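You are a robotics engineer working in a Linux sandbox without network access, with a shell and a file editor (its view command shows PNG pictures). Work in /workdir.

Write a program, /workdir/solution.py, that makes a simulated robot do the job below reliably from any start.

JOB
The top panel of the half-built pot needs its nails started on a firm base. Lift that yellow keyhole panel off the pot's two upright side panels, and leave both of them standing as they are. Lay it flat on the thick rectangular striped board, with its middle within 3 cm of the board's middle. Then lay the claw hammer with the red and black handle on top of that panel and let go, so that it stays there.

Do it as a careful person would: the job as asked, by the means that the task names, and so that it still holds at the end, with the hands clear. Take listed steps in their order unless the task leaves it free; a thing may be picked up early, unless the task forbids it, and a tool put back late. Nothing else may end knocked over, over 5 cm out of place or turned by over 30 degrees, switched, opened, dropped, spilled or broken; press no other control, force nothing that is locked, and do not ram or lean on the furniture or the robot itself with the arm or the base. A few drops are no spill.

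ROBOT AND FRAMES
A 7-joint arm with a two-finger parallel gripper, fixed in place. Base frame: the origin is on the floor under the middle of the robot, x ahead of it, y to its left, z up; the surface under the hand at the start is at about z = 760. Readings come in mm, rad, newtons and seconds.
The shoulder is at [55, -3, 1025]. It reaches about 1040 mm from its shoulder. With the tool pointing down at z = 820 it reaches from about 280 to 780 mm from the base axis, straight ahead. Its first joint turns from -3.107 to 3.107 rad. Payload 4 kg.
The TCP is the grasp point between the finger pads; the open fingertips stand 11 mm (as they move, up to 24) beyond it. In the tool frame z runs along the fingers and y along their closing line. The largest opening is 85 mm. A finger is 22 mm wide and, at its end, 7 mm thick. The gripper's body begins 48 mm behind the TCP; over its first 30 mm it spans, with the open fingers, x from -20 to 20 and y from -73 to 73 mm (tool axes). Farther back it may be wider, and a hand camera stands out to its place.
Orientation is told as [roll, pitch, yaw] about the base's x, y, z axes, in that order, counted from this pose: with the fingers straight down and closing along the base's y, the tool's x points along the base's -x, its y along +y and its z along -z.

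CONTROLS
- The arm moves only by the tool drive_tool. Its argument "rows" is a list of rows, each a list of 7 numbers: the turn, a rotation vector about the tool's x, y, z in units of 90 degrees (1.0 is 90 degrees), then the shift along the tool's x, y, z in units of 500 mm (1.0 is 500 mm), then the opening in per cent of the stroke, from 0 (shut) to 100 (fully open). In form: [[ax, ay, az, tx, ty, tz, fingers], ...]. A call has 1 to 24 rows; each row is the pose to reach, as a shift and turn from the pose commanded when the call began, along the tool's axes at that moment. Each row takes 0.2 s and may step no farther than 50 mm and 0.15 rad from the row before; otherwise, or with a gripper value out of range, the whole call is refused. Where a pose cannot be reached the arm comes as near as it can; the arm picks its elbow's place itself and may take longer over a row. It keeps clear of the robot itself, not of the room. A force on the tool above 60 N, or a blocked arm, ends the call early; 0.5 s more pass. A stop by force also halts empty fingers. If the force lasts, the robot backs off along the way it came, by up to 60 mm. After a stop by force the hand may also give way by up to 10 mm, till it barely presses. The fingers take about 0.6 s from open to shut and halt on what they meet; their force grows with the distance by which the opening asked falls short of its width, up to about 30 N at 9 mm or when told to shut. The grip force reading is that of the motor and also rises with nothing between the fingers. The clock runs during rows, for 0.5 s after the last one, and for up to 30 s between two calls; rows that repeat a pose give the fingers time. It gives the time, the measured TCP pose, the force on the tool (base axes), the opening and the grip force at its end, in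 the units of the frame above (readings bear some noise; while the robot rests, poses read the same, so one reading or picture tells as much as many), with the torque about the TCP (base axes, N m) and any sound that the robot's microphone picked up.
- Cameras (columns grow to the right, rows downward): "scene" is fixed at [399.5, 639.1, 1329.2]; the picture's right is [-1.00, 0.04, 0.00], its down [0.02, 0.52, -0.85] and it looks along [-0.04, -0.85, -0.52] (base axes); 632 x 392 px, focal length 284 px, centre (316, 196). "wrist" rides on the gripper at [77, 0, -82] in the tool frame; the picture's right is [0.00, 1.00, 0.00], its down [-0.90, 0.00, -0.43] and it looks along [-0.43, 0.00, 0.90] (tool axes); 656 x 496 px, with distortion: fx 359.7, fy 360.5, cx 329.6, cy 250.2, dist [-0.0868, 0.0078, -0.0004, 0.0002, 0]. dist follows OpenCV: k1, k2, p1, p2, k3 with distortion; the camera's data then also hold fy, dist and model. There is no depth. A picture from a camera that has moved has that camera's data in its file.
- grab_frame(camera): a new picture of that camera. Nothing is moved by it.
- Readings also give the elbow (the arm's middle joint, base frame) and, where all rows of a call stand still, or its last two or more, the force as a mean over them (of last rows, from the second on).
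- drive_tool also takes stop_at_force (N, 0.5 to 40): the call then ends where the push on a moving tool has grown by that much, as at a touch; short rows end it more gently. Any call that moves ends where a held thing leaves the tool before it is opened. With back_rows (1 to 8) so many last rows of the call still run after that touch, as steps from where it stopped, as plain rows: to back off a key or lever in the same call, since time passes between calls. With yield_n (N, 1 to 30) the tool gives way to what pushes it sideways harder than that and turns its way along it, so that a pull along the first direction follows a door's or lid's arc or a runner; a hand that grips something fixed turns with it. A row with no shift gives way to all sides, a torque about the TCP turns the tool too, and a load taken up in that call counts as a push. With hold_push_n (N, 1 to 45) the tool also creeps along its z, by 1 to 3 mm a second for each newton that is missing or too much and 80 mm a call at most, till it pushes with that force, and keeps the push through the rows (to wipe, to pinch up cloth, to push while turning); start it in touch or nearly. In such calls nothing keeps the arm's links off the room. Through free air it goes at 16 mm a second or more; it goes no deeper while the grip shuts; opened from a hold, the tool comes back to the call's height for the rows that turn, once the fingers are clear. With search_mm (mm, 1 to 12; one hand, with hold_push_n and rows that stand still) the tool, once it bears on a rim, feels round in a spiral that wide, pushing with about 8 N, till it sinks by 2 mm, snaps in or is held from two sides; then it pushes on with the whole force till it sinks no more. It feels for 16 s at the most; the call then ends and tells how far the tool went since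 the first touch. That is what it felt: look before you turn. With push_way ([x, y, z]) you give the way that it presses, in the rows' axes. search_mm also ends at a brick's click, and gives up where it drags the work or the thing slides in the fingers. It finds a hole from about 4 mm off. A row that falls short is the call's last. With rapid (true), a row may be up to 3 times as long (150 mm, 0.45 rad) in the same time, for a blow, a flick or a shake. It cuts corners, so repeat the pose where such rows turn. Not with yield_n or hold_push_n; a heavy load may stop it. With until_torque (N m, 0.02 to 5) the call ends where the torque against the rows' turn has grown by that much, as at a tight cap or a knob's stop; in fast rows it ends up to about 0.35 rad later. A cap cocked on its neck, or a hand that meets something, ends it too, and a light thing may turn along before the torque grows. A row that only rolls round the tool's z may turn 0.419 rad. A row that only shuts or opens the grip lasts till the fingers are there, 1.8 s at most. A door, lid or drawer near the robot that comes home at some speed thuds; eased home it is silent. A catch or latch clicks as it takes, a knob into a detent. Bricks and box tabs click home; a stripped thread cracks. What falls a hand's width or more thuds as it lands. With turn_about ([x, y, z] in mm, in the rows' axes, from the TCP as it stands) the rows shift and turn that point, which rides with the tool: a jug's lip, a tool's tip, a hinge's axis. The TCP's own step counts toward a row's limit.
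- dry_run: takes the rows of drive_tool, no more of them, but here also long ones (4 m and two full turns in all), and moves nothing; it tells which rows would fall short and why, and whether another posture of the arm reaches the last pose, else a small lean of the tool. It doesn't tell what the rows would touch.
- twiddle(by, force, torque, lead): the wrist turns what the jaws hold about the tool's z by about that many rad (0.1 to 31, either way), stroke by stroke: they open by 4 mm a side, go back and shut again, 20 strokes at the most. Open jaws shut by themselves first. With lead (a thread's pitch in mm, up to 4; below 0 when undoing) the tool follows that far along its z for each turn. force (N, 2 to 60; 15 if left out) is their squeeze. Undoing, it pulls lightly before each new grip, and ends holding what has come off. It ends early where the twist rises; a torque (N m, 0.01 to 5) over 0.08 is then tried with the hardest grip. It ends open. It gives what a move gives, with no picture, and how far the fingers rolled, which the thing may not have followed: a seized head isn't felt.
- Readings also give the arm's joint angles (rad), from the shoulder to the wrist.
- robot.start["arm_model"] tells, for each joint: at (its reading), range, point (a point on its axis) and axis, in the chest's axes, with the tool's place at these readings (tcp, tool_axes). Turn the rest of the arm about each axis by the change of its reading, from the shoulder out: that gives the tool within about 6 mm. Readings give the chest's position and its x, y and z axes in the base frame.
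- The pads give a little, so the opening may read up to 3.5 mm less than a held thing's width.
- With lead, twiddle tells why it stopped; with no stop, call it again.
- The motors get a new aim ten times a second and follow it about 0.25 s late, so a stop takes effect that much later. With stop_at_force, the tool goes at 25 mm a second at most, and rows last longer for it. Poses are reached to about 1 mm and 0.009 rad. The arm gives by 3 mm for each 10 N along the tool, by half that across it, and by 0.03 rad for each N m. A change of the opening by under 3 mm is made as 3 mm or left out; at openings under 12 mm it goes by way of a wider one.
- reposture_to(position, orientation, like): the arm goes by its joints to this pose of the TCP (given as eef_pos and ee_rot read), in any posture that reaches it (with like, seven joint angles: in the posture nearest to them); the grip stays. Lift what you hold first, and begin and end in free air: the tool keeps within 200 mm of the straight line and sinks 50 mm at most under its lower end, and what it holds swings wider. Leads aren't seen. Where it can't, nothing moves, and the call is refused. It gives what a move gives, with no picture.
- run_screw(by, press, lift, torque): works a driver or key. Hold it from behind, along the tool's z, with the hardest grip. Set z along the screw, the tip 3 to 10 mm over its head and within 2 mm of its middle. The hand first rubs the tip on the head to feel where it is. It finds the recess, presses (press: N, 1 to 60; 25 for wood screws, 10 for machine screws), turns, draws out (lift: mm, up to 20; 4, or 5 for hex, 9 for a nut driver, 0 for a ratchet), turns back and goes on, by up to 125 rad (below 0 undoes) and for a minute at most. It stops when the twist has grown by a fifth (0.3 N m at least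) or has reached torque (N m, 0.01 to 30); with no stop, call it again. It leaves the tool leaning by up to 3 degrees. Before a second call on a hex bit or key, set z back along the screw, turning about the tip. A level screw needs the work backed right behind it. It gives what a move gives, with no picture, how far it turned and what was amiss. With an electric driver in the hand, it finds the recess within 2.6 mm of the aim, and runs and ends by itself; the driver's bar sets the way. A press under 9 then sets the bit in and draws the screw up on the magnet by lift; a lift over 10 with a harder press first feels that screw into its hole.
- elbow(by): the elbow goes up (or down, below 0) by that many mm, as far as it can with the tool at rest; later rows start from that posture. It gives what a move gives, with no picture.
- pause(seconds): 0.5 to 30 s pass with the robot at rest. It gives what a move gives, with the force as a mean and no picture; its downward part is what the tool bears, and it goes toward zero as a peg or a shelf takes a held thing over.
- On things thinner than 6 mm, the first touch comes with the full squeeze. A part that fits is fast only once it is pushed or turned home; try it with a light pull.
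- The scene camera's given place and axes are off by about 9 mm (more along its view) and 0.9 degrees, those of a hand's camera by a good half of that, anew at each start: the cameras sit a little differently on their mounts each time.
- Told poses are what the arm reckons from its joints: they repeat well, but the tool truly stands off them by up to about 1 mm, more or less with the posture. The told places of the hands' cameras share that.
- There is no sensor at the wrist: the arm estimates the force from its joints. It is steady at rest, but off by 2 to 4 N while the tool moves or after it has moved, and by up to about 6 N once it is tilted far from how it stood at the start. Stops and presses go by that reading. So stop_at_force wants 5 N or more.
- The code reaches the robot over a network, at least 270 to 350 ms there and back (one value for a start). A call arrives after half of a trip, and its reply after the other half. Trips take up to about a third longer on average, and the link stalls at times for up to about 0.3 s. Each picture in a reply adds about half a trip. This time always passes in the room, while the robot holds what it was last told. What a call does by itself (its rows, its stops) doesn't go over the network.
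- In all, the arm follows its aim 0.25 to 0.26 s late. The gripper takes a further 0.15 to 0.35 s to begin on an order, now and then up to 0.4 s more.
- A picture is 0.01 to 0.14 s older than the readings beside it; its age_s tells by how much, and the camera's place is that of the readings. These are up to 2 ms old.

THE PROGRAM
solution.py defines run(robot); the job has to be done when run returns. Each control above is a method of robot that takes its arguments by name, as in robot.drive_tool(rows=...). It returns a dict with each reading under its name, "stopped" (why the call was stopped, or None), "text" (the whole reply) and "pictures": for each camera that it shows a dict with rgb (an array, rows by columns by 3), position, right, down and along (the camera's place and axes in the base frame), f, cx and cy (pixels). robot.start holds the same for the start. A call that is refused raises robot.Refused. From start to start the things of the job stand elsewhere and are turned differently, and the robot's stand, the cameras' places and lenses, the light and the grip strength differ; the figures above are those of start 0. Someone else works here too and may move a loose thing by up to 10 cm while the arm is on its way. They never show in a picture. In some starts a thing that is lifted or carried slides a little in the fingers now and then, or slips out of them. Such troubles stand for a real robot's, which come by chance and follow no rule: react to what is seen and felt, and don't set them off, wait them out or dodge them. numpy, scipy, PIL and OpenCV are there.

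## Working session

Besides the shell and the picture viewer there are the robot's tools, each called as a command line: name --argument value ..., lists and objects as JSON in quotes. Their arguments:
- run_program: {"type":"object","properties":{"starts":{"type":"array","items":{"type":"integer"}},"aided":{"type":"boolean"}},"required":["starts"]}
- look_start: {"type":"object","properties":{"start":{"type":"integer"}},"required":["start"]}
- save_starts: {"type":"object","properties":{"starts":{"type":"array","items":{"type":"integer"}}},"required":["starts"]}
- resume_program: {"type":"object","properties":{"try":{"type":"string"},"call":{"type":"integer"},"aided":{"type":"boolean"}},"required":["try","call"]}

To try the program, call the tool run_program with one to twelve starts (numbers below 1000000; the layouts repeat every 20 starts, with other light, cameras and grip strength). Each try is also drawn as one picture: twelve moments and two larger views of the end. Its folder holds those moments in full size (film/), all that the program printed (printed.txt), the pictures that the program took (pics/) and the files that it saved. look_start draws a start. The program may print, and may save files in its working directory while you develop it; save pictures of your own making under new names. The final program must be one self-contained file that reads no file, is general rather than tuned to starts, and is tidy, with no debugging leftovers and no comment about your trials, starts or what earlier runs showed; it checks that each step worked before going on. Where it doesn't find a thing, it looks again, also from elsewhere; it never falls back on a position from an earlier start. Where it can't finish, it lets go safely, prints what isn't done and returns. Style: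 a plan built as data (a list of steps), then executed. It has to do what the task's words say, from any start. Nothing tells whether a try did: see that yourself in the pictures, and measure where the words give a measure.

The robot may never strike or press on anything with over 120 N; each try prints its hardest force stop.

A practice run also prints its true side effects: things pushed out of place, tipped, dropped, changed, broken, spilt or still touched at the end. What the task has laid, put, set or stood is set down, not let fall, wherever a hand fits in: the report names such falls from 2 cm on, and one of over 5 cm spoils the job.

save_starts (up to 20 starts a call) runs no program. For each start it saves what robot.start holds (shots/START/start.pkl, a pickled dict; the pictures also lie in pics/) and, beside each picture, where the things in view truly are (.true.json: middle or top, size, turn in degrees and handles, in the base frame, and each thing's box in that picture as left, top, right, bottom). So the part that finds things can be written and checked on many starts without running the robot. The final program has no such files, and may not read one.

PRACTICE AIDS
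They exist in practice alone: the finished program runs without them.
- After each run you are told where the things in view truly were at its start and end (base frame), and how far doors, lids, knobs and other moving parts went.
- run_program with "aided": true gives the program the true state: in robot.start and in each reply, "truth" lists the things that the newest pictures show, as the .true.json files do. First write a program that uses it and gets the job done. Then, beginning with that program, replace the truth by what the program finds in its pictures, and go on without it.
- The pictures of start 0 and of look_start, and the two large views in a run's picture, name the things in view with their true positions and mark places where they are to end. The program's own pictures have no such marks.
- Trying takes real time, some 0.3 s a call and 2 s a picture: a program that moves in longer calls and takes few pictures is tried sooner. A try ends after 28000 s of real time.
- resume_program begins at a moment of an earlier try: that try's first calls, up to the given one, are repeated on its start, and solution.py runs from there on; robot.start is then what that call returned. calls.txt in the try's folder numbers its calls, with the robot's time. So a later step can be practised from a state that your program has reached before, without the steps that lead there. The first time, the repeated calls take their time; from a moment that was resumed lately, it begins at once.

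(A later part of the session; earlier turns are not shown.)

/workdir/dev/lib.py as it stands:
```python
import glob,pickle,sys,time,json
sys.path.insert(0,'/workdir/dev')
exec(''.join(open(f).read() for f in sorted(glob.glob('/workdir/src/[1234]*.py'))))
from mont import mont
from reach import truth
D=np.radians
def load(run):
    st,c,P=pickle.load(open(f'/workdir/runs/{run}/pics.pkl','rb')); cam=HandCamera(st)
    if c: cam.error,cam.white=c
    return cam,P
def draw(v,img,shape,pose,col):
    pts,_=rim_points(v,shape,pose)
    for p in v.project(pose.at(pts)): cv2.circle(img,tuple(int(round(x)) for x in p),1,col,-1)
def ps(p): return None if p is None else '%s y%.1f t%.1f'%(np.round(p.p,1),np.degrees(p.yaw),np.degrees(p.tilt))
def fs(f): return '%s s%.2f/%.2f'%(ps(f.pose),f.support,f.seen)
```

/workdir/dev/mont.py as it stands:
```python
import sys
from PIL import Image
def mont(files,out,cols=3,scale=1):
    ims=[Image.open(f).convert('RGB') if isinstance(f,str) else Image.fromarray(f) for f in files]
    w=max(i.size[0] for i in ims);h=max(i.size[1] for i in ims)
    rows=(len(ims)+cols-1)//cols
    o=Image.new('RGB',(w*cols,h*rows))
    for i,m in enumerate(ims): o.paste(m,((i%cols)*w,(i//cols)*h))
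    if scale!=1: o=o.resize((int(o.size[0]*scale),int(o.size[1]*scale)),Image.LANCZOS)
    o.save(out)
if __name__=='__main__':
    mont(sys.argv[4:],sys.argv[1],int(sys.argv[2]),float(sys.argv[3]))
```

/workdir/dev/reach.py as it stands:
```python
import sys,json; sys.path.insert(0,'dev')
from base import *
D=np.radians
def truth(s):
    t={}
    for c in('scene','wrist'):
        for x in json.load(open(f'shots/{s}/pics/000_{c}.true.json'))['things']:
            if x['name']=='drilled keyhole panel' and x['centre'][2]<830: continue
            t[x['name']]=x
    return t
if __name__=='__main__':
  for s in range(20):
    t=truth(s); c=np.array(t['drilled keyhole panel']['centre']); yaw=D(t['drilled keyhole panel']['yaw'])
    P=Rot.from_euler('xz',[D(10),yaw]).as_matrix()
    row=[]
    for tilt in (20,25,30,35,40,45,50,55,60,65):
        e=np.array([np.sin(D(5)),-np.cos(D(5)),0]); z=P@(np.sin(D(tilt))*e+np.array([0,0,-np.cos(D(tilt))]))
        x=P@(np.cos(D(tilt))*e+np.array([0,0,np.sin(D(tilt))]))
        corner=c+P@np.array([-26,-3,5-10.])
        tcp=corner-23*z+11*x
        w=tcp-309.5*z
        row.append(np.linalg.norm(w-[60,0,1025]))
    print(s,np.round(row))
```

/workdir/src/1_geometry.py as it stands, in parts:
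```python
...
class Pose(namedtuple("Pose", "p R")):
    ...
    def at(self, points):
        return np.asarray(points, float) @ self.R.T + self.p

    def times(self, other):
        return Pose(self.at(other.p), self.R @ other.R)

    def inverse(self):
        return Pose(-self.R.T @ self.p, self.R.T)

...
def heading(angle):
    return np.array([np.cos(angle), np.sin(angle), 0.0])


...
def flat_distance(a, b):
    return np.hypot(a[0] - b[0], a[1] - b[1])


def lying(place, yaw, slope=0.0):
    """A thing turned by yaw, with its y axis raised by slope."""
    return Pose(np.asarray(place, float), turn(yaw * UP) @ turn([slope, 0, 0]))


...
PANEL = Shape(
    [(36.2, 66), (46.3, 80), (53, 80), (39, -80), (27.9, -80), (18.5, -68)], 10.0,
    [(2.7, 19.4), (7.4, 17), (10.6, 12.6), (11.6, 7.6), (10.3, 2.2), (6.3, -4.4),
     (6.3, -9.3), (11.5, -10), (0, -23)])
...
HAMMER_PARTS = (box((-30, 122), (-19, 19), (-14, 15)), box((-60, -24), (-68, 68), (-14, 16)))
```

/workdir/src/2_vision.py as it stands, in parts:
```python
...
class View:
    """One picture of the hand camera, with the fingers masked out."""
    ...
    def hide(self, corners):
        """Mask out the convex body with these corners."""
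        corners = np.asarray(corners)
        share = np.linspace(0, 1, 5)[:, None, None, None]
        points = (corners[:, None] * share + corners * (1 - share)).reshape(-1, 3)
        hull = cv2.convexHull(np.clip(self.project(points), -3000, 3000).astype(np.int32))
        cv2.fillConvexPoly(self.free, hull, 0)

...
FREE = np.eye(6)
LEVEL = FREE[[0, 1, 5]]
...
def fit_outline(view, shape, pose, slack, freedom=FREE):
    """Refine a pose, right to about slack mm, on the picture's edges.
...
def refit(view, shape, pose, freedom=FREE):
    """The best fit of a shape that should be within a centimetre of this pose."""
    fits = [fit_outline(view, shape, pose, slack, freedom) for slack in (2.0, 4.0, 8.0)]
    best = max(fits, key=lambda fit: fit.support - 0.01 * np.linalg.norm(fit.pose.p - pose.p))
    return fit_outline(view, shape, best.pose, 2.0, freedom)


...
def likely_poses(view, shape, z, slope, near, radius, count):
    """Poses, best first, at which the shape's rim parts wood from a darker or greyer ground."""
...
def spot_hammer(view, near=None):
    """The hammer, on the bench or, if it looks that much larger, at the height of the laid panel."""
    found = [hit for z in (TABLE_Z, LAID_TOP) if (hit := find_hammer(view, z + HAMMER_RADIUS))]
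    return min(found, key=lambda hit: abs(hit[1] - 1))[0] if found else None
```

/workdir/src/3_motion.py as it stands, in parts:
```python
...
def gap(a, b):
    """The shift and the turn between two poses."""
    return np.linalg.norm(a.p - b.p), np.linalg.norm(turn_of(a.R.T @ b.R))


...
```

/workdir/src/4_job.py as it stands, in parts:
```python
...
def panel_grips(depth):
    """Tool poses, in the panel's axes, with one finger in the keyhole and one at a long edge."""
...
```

View /tmp/m.png

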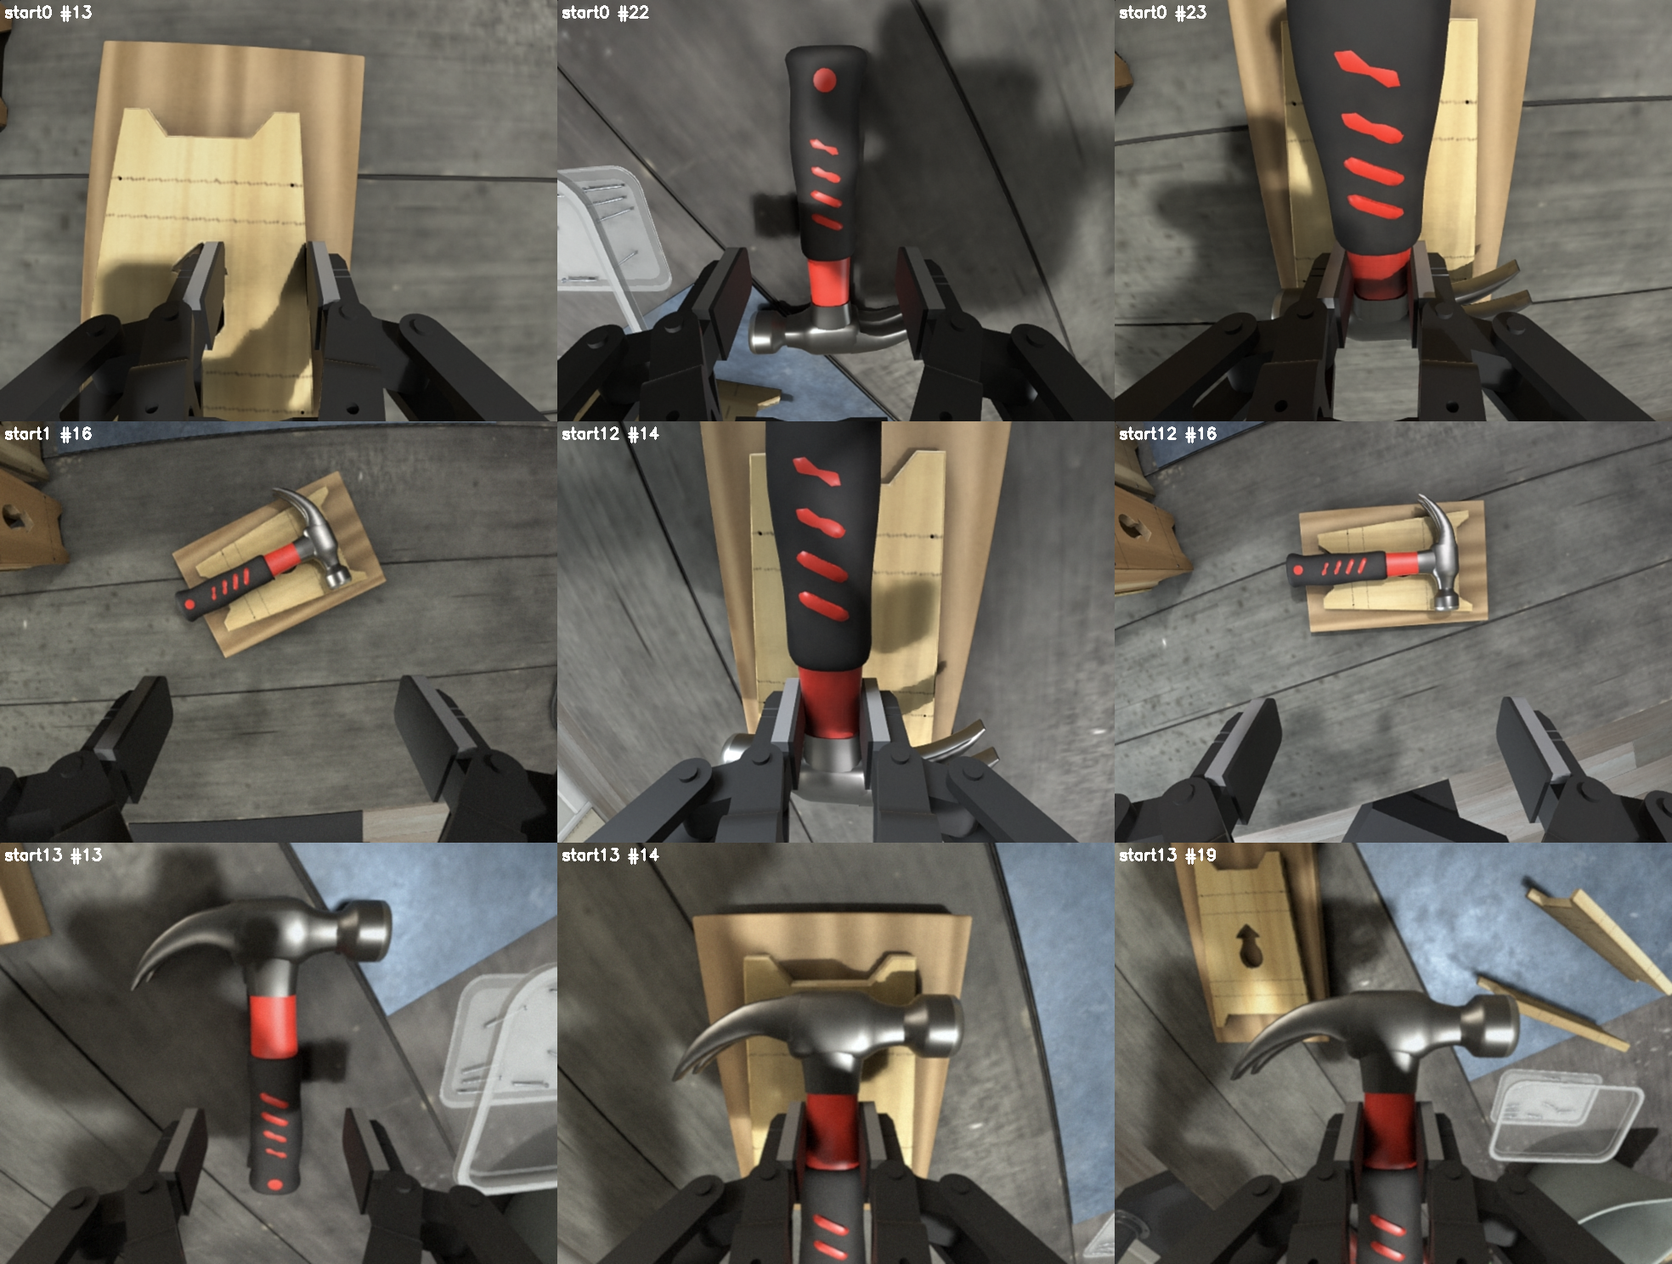

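```bash
cd /workdir && cat >> dev/lib.py <<'EOF'
def tpose(truth,name,near=None):
    ts=[t for t in truth if t['name']==name]
    if near is not None: ts.sort(key=lambda t:flat_distance(t['centre'],near))
    t=ts[0]; c=np.array(t['centre'],float); a=D(t['yaw'])
    if 'hammer' in name: return lying(c-30*heading(a)+8*heading(a+np.pi/2),a)
    return lying(c+[0,0,5 if 'panel' in name else 13],a)
EOF
cat > /tmp/a.py <<'EOF'
exec(open('dev/lib.py').read())
for run,i in(('007_start0',25),('007_start1',16),('007_start12',16)):
    cam,P=load(run); v=View(P[i][2],cam,P[i][1]); T=P[i][3]
    H=spot_hammer(v); B=tpose(T,'scrap board'); p=tpose(T,'drilled keyhole panel',B.p)
    for part in HAMMER_PARTS: v.hide(H.at(part))
    print(run,'true',ps(p),'\n  tracked',fs(refit(v,PANEL,p)),'\n  level',fs(refit(v,PANEL,p,LEVEL)))
    for z in(770,795):
        for k,s in enumerate(likely_poses(v,PANEL,z,0,p.p,130,10)):
            f=fit_outline(v,PANEL,s,9,LEVEL); g=fit_outline(v,PANEL,f.pose,4)
            if g.support>.55 or gap(s,p)[0]<12: print('    ',z,k,ps(s),'|',fs(f),'|',fs(g))
for run,i,lean in(('007_start0',13,0),('007_start12',9,5),('006_start1',13,0),('007_start1',9,0),('007_start13',9,5)):
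    cam,P=load(run); v=View(P[i][2],cam,P[i][1]); T=P[i][3]
    held=list(panel_grips(11.5))[lean].inverse(); p=v.tool.times(held)
    print(run,[(t['centre'],t['yaw'],t['tilt']) for t in T if 'keyhole' in t['name']][0],'prior',ps(p))
    x,y,z=v.tool.R.T
    pinch=np.array([[*x,0,0,0],[*z,0,0,0],[0,0,0,*y]]); p4=np.r_[pinch,[[0,0,0,*p.R[:,2]]]]; p5=np.r_[p4,[[*y,0,0,0]]]
    for name,fr in(('3',pinch),('4',p4),('5',p5),('6',FREE)):
        for sl in (2,5,10):
            f=fit_outline(v,PANEL,p,sl,fr); g=fit_outline(v,PANEL,f.pose,2); print('   ',name,sl,fs(f),'|',fs(g))
EOF
python /tmp/a.py
```

```text
007_start0 true [469. 135. 795.] y86.0 t0.0 
  tracked [469.1 135.3 792.7] y85.7 t0.1 s1.00/0.50 
  level [468.3 135.2 795. ] y85.7 t0.0 s1.00/0.50
     770 1 [431. 115. 770.] y84.0 t0.0 | [429.8 115.7 770. ] y80.9 t0.0 s0.56/0.53 | [431.6 115.4 785. ] y83.0 t13.7 s0.70/0.54
     770 2 [497. 133. 770.] y90.0 t0.0 | [507.  133.1 770. ] y85.8 t0.0 s0.79/0.55 | [507.  133.1 770. ] y85.8 t0.3 s0.79/0.55
     770 5 [431. 163. 770.] y90.0 t0.0 | [432.7 159.7 770. ] y90.7 t0.0 s0.52/0.54 | [431.6 149.4 816. ] y86.1 t23.0 s0.62/0.62
     770 6 [503. 109. 770.] y-84.0 t0.0 | [504.8 110.2 770. ] y-89.3 t0.0 s0.57/0.52 | [499.4 111.1 789.2] y-89.4 t12.5 s0.58/0.55
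     770 7 [407. 133. 770.] y-12.0 t0.0 | [411.2 138.9 770. ] y-9.0 t0.0 s0.54/0.61 | [407.2 139.9 779.3] y-8.0 t19.8 s0.57/0.58
     770 8 [509. 109. 770.] y84.0 t0.0 | [504.5 110.2 770. ] y80.7 t0.0 s0.64/0.47 | [504.1 115.1 795.5] y80.9 t18.2 s0.63/0.51
     770 9 [509. 157. 770.] y90.0 t0.0 | [508.3 154.  770. ] y90.7 t0.0 s0.55/0.52 | [516.1 156.3 765.7] y94.3 t13.1 s0.56/0.59
     795 0 [437. 139. 795.] y84.0 t0.0 | [437.3 140.  795. ] y85.8 t0.0 s0.54/0.62 | [440.8 136.7 810.2] y85.8 t0.9 s0.73/0.62
     795 3 [473. 133. 795.] y84.0 t0.0 | [468.3 135.2 795. ] y85.7 t0.0 s1.00/0.50 | [469.1 135.3 792.7] y85.7 t0.1 s1.00/0.50
     795 4 [473. 133. 795.] y-102.0 t0.0 | [478.4 133.3 795. ] y-104.2 t0.0 s0.58/0.51 | [479.3 130.4 808.5] y-102.9 t11.3 s0.58/0.53
     795 9 [491. 115. 795.] y84.0 t0.0 | [496.1 115.  795. ] y80.8 t0.0 s0.54/0.51 | [494.7 119.3 816.3] y81.2 t16.9 s0.61/0.51
007_start1 true [510. -34. 795.] y-158.0 t0.0 
  tracked [511.9 -31.7 794.9] y-158.1 t0.3 s1.00/0.46 
  level [511.9 -31.8 795. ] y-158.1 t0.0 s1.00/0.46
     770 0 [502.  -6. 770.] y-156.0 t0.0 | [499.2   4.4 770. ] y-158.1 t0.0 s0.76/0.59 | [499.1   4.6 769.8] y-158.1 t0.2 s0.73/0.59
     770 2 [508. -78. 770.] y-150.0 t0.0 | [506.5 -77.1 770. ] y-153.5 t0.0 s0.52/0.52 | [508.5 -72.7 802. ] y-156.5 t14.9 s0.67/0.51
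     770 5 [478.  -6. 770.] y18.0 t0.0 | [478.4  -5.9 770. ] y16.5 t0.0 s0.66/0.52 | [479.5  -4.6 789.9] y19.6 t14.0 s0.65/0.54
     770 6 [514. -30. 770.] y12.0 t0.0 | [509.2 -28.6 770. ] y11.8 t0.0 s0.59/0.50 | [507.1 -14.8 799.2] y14.6 t33.1 s0.70/0.54
     770 8 [514. -30. 770.] y-156.0 t0.0 | [499.2   4.4 770. ] y-158.1 t0.0 s0.76/0.59 | [499.1   4.6 769.8] y-158.1 t0.2 s0.73/0.59
     770 9 [550. -60. 770.] y-162.0 t0.0 | [547.5 -60.5 770. ] y-163.4 t0.0 s0.49/0.53 | [544.7 -57.5 786.5] y-162.0 t10.7 s0.60/0.55
     795 1 [514. -36. 795.] y12.0 t0.0 | [514.  -38.4 795. ] y11.8 t0.0 s0.60/0.54 | [513.6 -38.7 798.7] y11.8 t6.6 s0.47/0.57
     795 3 [526. -60. 795.] y-156.0 t0.0 | [526.3 -60.4 795. ] y-158.2 t0.0 s0.48/0.60 | [520.5 -56.5 811.6] y-158.3 t1.1 s0.71/0.62
     795 5 [514. -36. 795.] y-156.0 t0.0 | [511.9 -31.8 795. ] y-158.1 t0.0 s1.00/0.46 | [511.9 -31.7 794.9] y-158.1 t0.3 s1.00/0.46
     795 7 [484.  -6. 795.] y-150.0 t0.0 | [484.  -11.2 795. ] y-153.5 t0.0 s0.64/0.49 | [482.1  -8.7 788.5] y-154.1 t15.4 s0.71/0.46
007_start12 true [ 280. -440.  795.] y120.0 t0.0 
  tracked [ 280.2 -440.   794.3] y120.1 t0.2 s1.00/0.46 
  level [ 280.1 -440.   795. ] y120.1 t0.0 s1.00/0.46
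     770 0 [ 290. -436.  770.] y120.0 t0.0 | [ 314.5 -422.1  770. ] y120.2 t0.0 s0.74/0.61 | [ 307.6 -425.5  774.2] y120.1 t2.1 s0.78/0.54
     770 3 [ 236. -442.  770.] y126.0 t0.0 | [ 237.4 -440.7  770. ] y125.0 t0.0 s0.58/0.53 | [ 238.3 -439.7  782.6] y123.7 t12.0 s0.68/0.54
     770 4 [ 320. -418.  770.] y120.0 t0.0 | [ 314.5 -422.2  770. ] y120.2 t0.0 s0.71/0.59 | [ 307.6 -425.5  774.2] y120.1 t2.1 s0.78/0.54
     770 5 [ 260. -484.  770.] y114.0 t0.0 | [ 258.4 -479.6  770. ] y115.2 t0.0 s0.53/0.51 | [ 258.7 -475.1  788.8] y118.2 t9.9 s0.60/0.56
     770 6 [ 302. -400.  770.] y-66.0 t0.0 | [ 301.9 -403.5  770. ] y-65.0 t0.0 s0.58/0.53 | [ 294.7 -404.2  794.5] y-66.9 t23.4 s0.61/0.53
     770 7 [ 236. -478.  770.] y-144.0 t0.0 | [ 232.5 -474.5  770. ] y-144.9 t0.0 s0.48/0.58 | [ 232.6 -481.5  759.6] y-149.6 t14.0 s0.56/0.57
     795 0 [ 254. -454.  795.] y120.0 t0.0 | [ 253.6 -455.1  795. ] y117.4 t0.0 s0.49/0.61 | [ 257.6 -451.6  811.2] y120.0 t1.2 s0.74/0.62
     795 4 [ 278. -442.  795.] y120.0 t0.0 | [ 280.1 -440.   795. ] y120.1 t0.0 s1.00/0.46 | [ 280.2 -440.   794.3] y120.1 t0.2 s1.00/0.46
     795 5 [ 278. -442.  795.] y-66.0 t0.0 | [ 278.3 -440.9  795. ] y-69.9 t0.0 s0.55/0.52 | [ 280.3 -440.9  809.9] y-68.8 t10.2 s0.49/0.56
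     795 9 [ 278. -388.  795.] y138.0 t0.0 | [ 280.  -382.4  795. ] y139.8 t0.0 s0.52/0.63 | [ 279.  -390.3  817.6] y140.1 t18.3 s0.58/0.62
007_start0 ([452.0, 137.0, 799.0], 88.0, 4) prior [461.6 135.5 806.9] y85.6 t0.7
    3 2 [461.6 135.5 806.9] y85.6 t0.7 s0.00/0.38 | [461.6 135.5 806.9] y85.6 t0.7 s0.00/0.38
    3 5 [455.3 135.5 811.4] y85.6 t7.7 s0.38/0.35 | [452.1 135.7 802.9] y87.7 t3.8 s1.00/0.34
    3 10 [451.2 135.4 814.6] y85.6 t8.8 s0.57/0.33 | [452.9 136.5 811.6] y87.2 t10.4 s0.82/0.34
    4 2 [461.6 135.5 806.9] y85.6 t0.7 s0.00/0.38 | [461.6 135.5 806.9] y85.6 t0.7 s0.00/0.38
    4 5 [453.7 135.4 813. ] y88.2 t12.7 s0.89/0.34 | [452.9 136.5 811.7] y87.2 t10.4 s0.82/0.34
    4 10 [447.6 135.4 813.2] y89.2 t2.4 s0.81/0.32 | [448.7 134.  806.7] y89.6 t14.5 s0.85/0.35
    5 2 [461.6 135.5 806.9] y85.6 t0.7 s0.00/0.38 | [461.6 135.5 806.9] y85.6 t0.7 s0.00/0.38
    5 5 [453.  136.5 811.6] y87.2 t10.6 s0.89/0.34 | [452.9 136.5 811.7] y87.2 t10.4 s0.82/0.34
    5 10 [453.1 136.5 811.6] y87.2 t10.7 s0.89/0.34 | [452.9 136.5 811.7] y87.2 t10.4 s0.82/0.34
    6 2 [461.6 135.5 806.9] y85.6 t0.7 s0.00/0.38 | [461.6 135.5 806.9] y85.6 t0.7 s0.00/0.38
    6 5 [452.9 136.5 811.6] y87.2 t10.5 s0.79/0.34 | [452.9 136.5 811.7] y87.2 t10.4 s0.82/0.34
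    6 10 [453.1 136.6 812.9] y87.2 t11.4 s0.77/0.35 | [452.9 136.5 811.7] y87.2 t10.4 s0.82/0.34
007_start12 ([273.0, -446.0, 802.0], 122.0, 1) prior [ 274.8 -444.3  806.6] y119.8 t0.4
    3 2 [ 269.9 -447.8  807.2] y119.9 t3.6 s0.76/0.34 | [ 272.2 -445.7  806.8] y122.2 t1.0 s1.00/0.35
    3 5 [ 269.9 -447.8  807.2] y119.9 t3.6 s0.76/0.34 | [ 272.2 -445.7  806.8] y122.2 t1.0 s1.00/0.35
    3 10 [ 269.4 -448.   818. ] y119.9 t4.9 s0.62/0.35 | [ 271.5 -444.6  815.3] y121.5 t7.2 s0.85/0.37
    4 2 [ 272.7 -445.8  806.9] y122.5 t0.8 s1.00/0.35 | [ 272.2 -445.7  806.8] y122.2 t1.0 s1.00/0.35
    4 5 [ 272.7 -445.8  806.9] y122.5 t0.8 s1.00/0.35 | [ 272.2 -445.7  806.8] y122.2 t1.0 s1.00/0.35
    4 10 [ 273.5 -445.2  815.7] y122.8 t8.5 s0.90/0.37 | [ 271.5 -444.6  814.7] y121.6 t6.8 s0.83/0.37
    5 2 [ 272.6 -445.6  806.5] y122.3 t0.5 s1.00/0.35 | [ 272.2 -445.7  806.8] y122.2 t1.0 s1.00/0.35
    5 5 [ 272.5 -445.6  806.5] y122.3 t0.5 s1.00/0.35 | [ 272.2 -445.7  806.8] y122.2 t1.0 s1.00/0.35
    5 10 [ 272.5 -444.6  814.6] y121.7 t7.1 s0.90/0.37 | [ 271.5 -444.6  814.7] y121.6 t6.8 s0.83/0.37
    6 2 [ 272.2 -445.7  806.8] y122.2 t1.0 s1.00/0.35 | [ 272.2 -445.7  806.8] y122.2 t1.0 s1.00/0.35
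    6 5 [ 272.2 -445.7  806.8] y122.2 t1.0 s1.00/0.35 | [ 272.2 -445.7  806.8] y122.2 t1.0 s1.00/0.35
    6 10 [ 271.4 -444.6  815.3] y121.5 t7.1 s0.78/0.37 | [ 271.5 -444.6  814.7] y121.6 t6.8 s0.83/0.37
006_start1 ([516.0, -46.0, 880.0], -158.0, 0) prior [515.9 -46.2 885.2] y-158.6 t0.3
    3 2 [515.8 -45.9 885.3] y-158.6 t0.4 s1.00/0.46 | [515.6 -46.  885.3] y-158.4 t0.2 s0.98/0.46
    3 5 [515.8 -45.9 885.4] y-158.6 t0.4 s1.00/0.46 | [515.6 -46.  885.3] y-158.4 t0.2 s0.98/0.46
    3 10 [515.8 -45.9 885.3] y-158.6 t0.4 s1.00/0.46 | [515.6 -46.  885.3] y-158.4 t0.2 s0.98/0.46
    4 2 [515.7 -45.8 885.2] y-158.3 t0.2 s1.00/0.46 | [515.6 -46.  885.3] y-158.4 t0.2 s0.98/0.46
    4 5 [515.7 -45.8 885.2] y-158.3 t0.2 s1.00/0.46 | [515.6 -46.  885.3] y-158.4 t0.2 s0.98/0.46
    4 10 [515.7 -45.8 885.2] y-158.3 t0.2 s1.00/0.46 | [515.6 -46.  885.3] y-158.4 t0.2 s0.98/0.46
    5 2 [515.6 -45.8 885.1] y-158.4 t0.2 s1.00/0.46 | [515.6 -46.  885.3] y-158.4 t0.2 s0.98/0.46
    5 5 [515.6 -45.8 885.1] y-158.4 t0.2 s1.00/0.46 | [515.6 -46.  885.3] y-158.4 t0.2 s0.98/0.46
    5 10 [515.6 -45.8 885.1] y-158.4 t0.2 s1.00/0.46 | [515.6 -46.  885.3] y-158.4 t0.2 s0.98/0.46
    6 2 [515.6 -46.  885.3] y-158.4 t0.2 s0.98/0.46 | [515.6 -46.  885.3] y-158.4 t0.2 s0.98/0.46
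    6 5 [515.6 -46.  885.3] y-158.4 t0.2 s0.98/0.46 | [515.6 -46.  885.3] y-158.4 t0.2 s0.98/0.46
    6 10 [516.4 -50.8 895.8] y-161.5 t12.9 s0.89/0.42 | [516.6 -50.5 895.6] y-161.2 t12.2 s0.94/0.43
007_start1 ([516.0, -39.0, 802.0], -158.0, 0) prior [515.4 -39.5 808.4] y-158.1 t0.5
    3 2 [515.2 -38.9 806.8] y-158.1 t0.4 s0.94/0.46 | [514.6 -39.6 806.9] y-158.8 t1.8 s0.98/0.48
    3 5 [515.2 -38.9 806.8] y-158.1 t0.4 s0.94/0.46 | [514.6 -39.6 806.9] y-158.8 t1.8 s0.98/0.48
    3 10 [515.2 -38.9 806.8] y-158.1 t0.4 s0.94/0.46 | [514.6 -39.6 806.9] y-158.8 t1.8 s0.98/0.48
    4 2 [515.2 -39.  806.8] y-158.3 t0.5 s0.94/0.46 | [514.6 -39.6 806.9] y-158.8 t1.8 s0.98/0.48
    4 5 [515.2 -39.  806.8] y-158.3 t0.5 s0.94/0.46 | [514.6 -39.6 806.9] y-158.8 t1.8 s0.98/0.48
    4 10 [515.2 -39.  806.8] y-158.3 t0.5 s0.94/0.46 | [514.6 -39.6 806.9] y-158.8 t1.8 s0.98/0.48
    5 2 [514.9 -39.1 806.2] y-158.6 t0.9 s0.96/0.46 | [514.6 -39.6 806.9] y-158.8 t1.8 s0.98/0.48
    5 5 [514.9 -39.1 806.2] y-158.6 t0.9 s0.96/0.46 | [514.6 -39.6 806.9] y-158.8 t1.8 s0.98/0.48
    5 10 [514.9 -39.1 806.2] y-158.6 t0.9 s0.96/0.46 | [514.6 -39.6 806.9] y-158.8 t1.8 s0.98/0.48
    6 2 [514.6 -39.6 806.9] y-158.8 t1.8 s0.98/0.48 | [514.6 -39.6 806.9] y-158.8 t1.8 s0.98/0.48
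    6 5 [514.6 -39.6 806.9] y-158.8 t1.8 s0.98/0.48 | [514.6 -39.6 806.9] y-158.8 t1.8 s0.98/0.48
    6 10 [515.2 -39.  807.2] y-158.2 t0.1 s0.87/0.46 | [514.6 -39.6 806.9] y-158.8 t1.8 s0.98/0.48
007_start13 ([530.0, 444.0, 800.0], 154.0, 0) prior [531.3 443.7 806.2] y153.0 t0.1
    3 2 [530.2 441.  806.5] y153.0 t1.8 s1.00/0.36 | [530.5 442.4 806.1] y153.9 t0.2 s1.00/0.36
    3 5 [530.2 441.  806.5] y153.0 t1.8 s1.00/0.36 | [530.5 442.4 806.1] y153.9 t0.2 s1.00/0.36
    3 10 [525.8 429.9 818.5] y153.1 t9.0 s0.69/0.32 | [527.9 434.1 812.8] y155.9 t11.6 s0.95/0.34
    4 2 [530.8 442.4 806.4] y154.2 t0.3 s1.00/0.36 | [530.5 442.4 806.1] y153.9 t0.2 s1.00/0.36
    4 5 [530.8 442.4 806.4] y154.2 t0.3 s1.00/0.36 | [530.5 442.4 806.1] y153.9 t0.2 s1.00/0.36
    4 10 [526.8 432.4 818.6] y156.1 t4.0 s0.81/0.33 | [527.9 434.1 812.8] y155.9 t11.6 s0.95/0.34
    5 2 [530.6 442.5 806.1] y154.0 t0.2 s1.00/0.36 | [530.5 442.4 806.1] y153.9 t0.2 s1.00/0.36
    5 5 [530.6 442.4 806.1] y154.0 t0.1 s1.00/0.36 | [530.5 442.4 806.1] y153.9 t0.2 s1.00/0.36
    5 10 [525.6 433.2 815.9] y154.6 t6.5 s0.84/0.34 | [527.9 434.1 812.8] y155.9 t11.6 s0.95/0.34
    6 2 [530.5 442.4 806.1] y153.9 t0.2 s1.00/0.36 | [530.5 442.4 806.1] y153.9 t0.2 s1.00/0.36
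    6 5 [530.5 442.4 806.1] y153.9 t0.2 s1.00/0.36 | [530.5 442.4 806.1] y153.9 t0.2 s1.00/0.36
    6 10 [527.9 434.1 812.8] y155.9 t11.6 s0.95/0.34 | [527.9 434.1 812.8] y155.9 t11.6 s0.95/0.34
```

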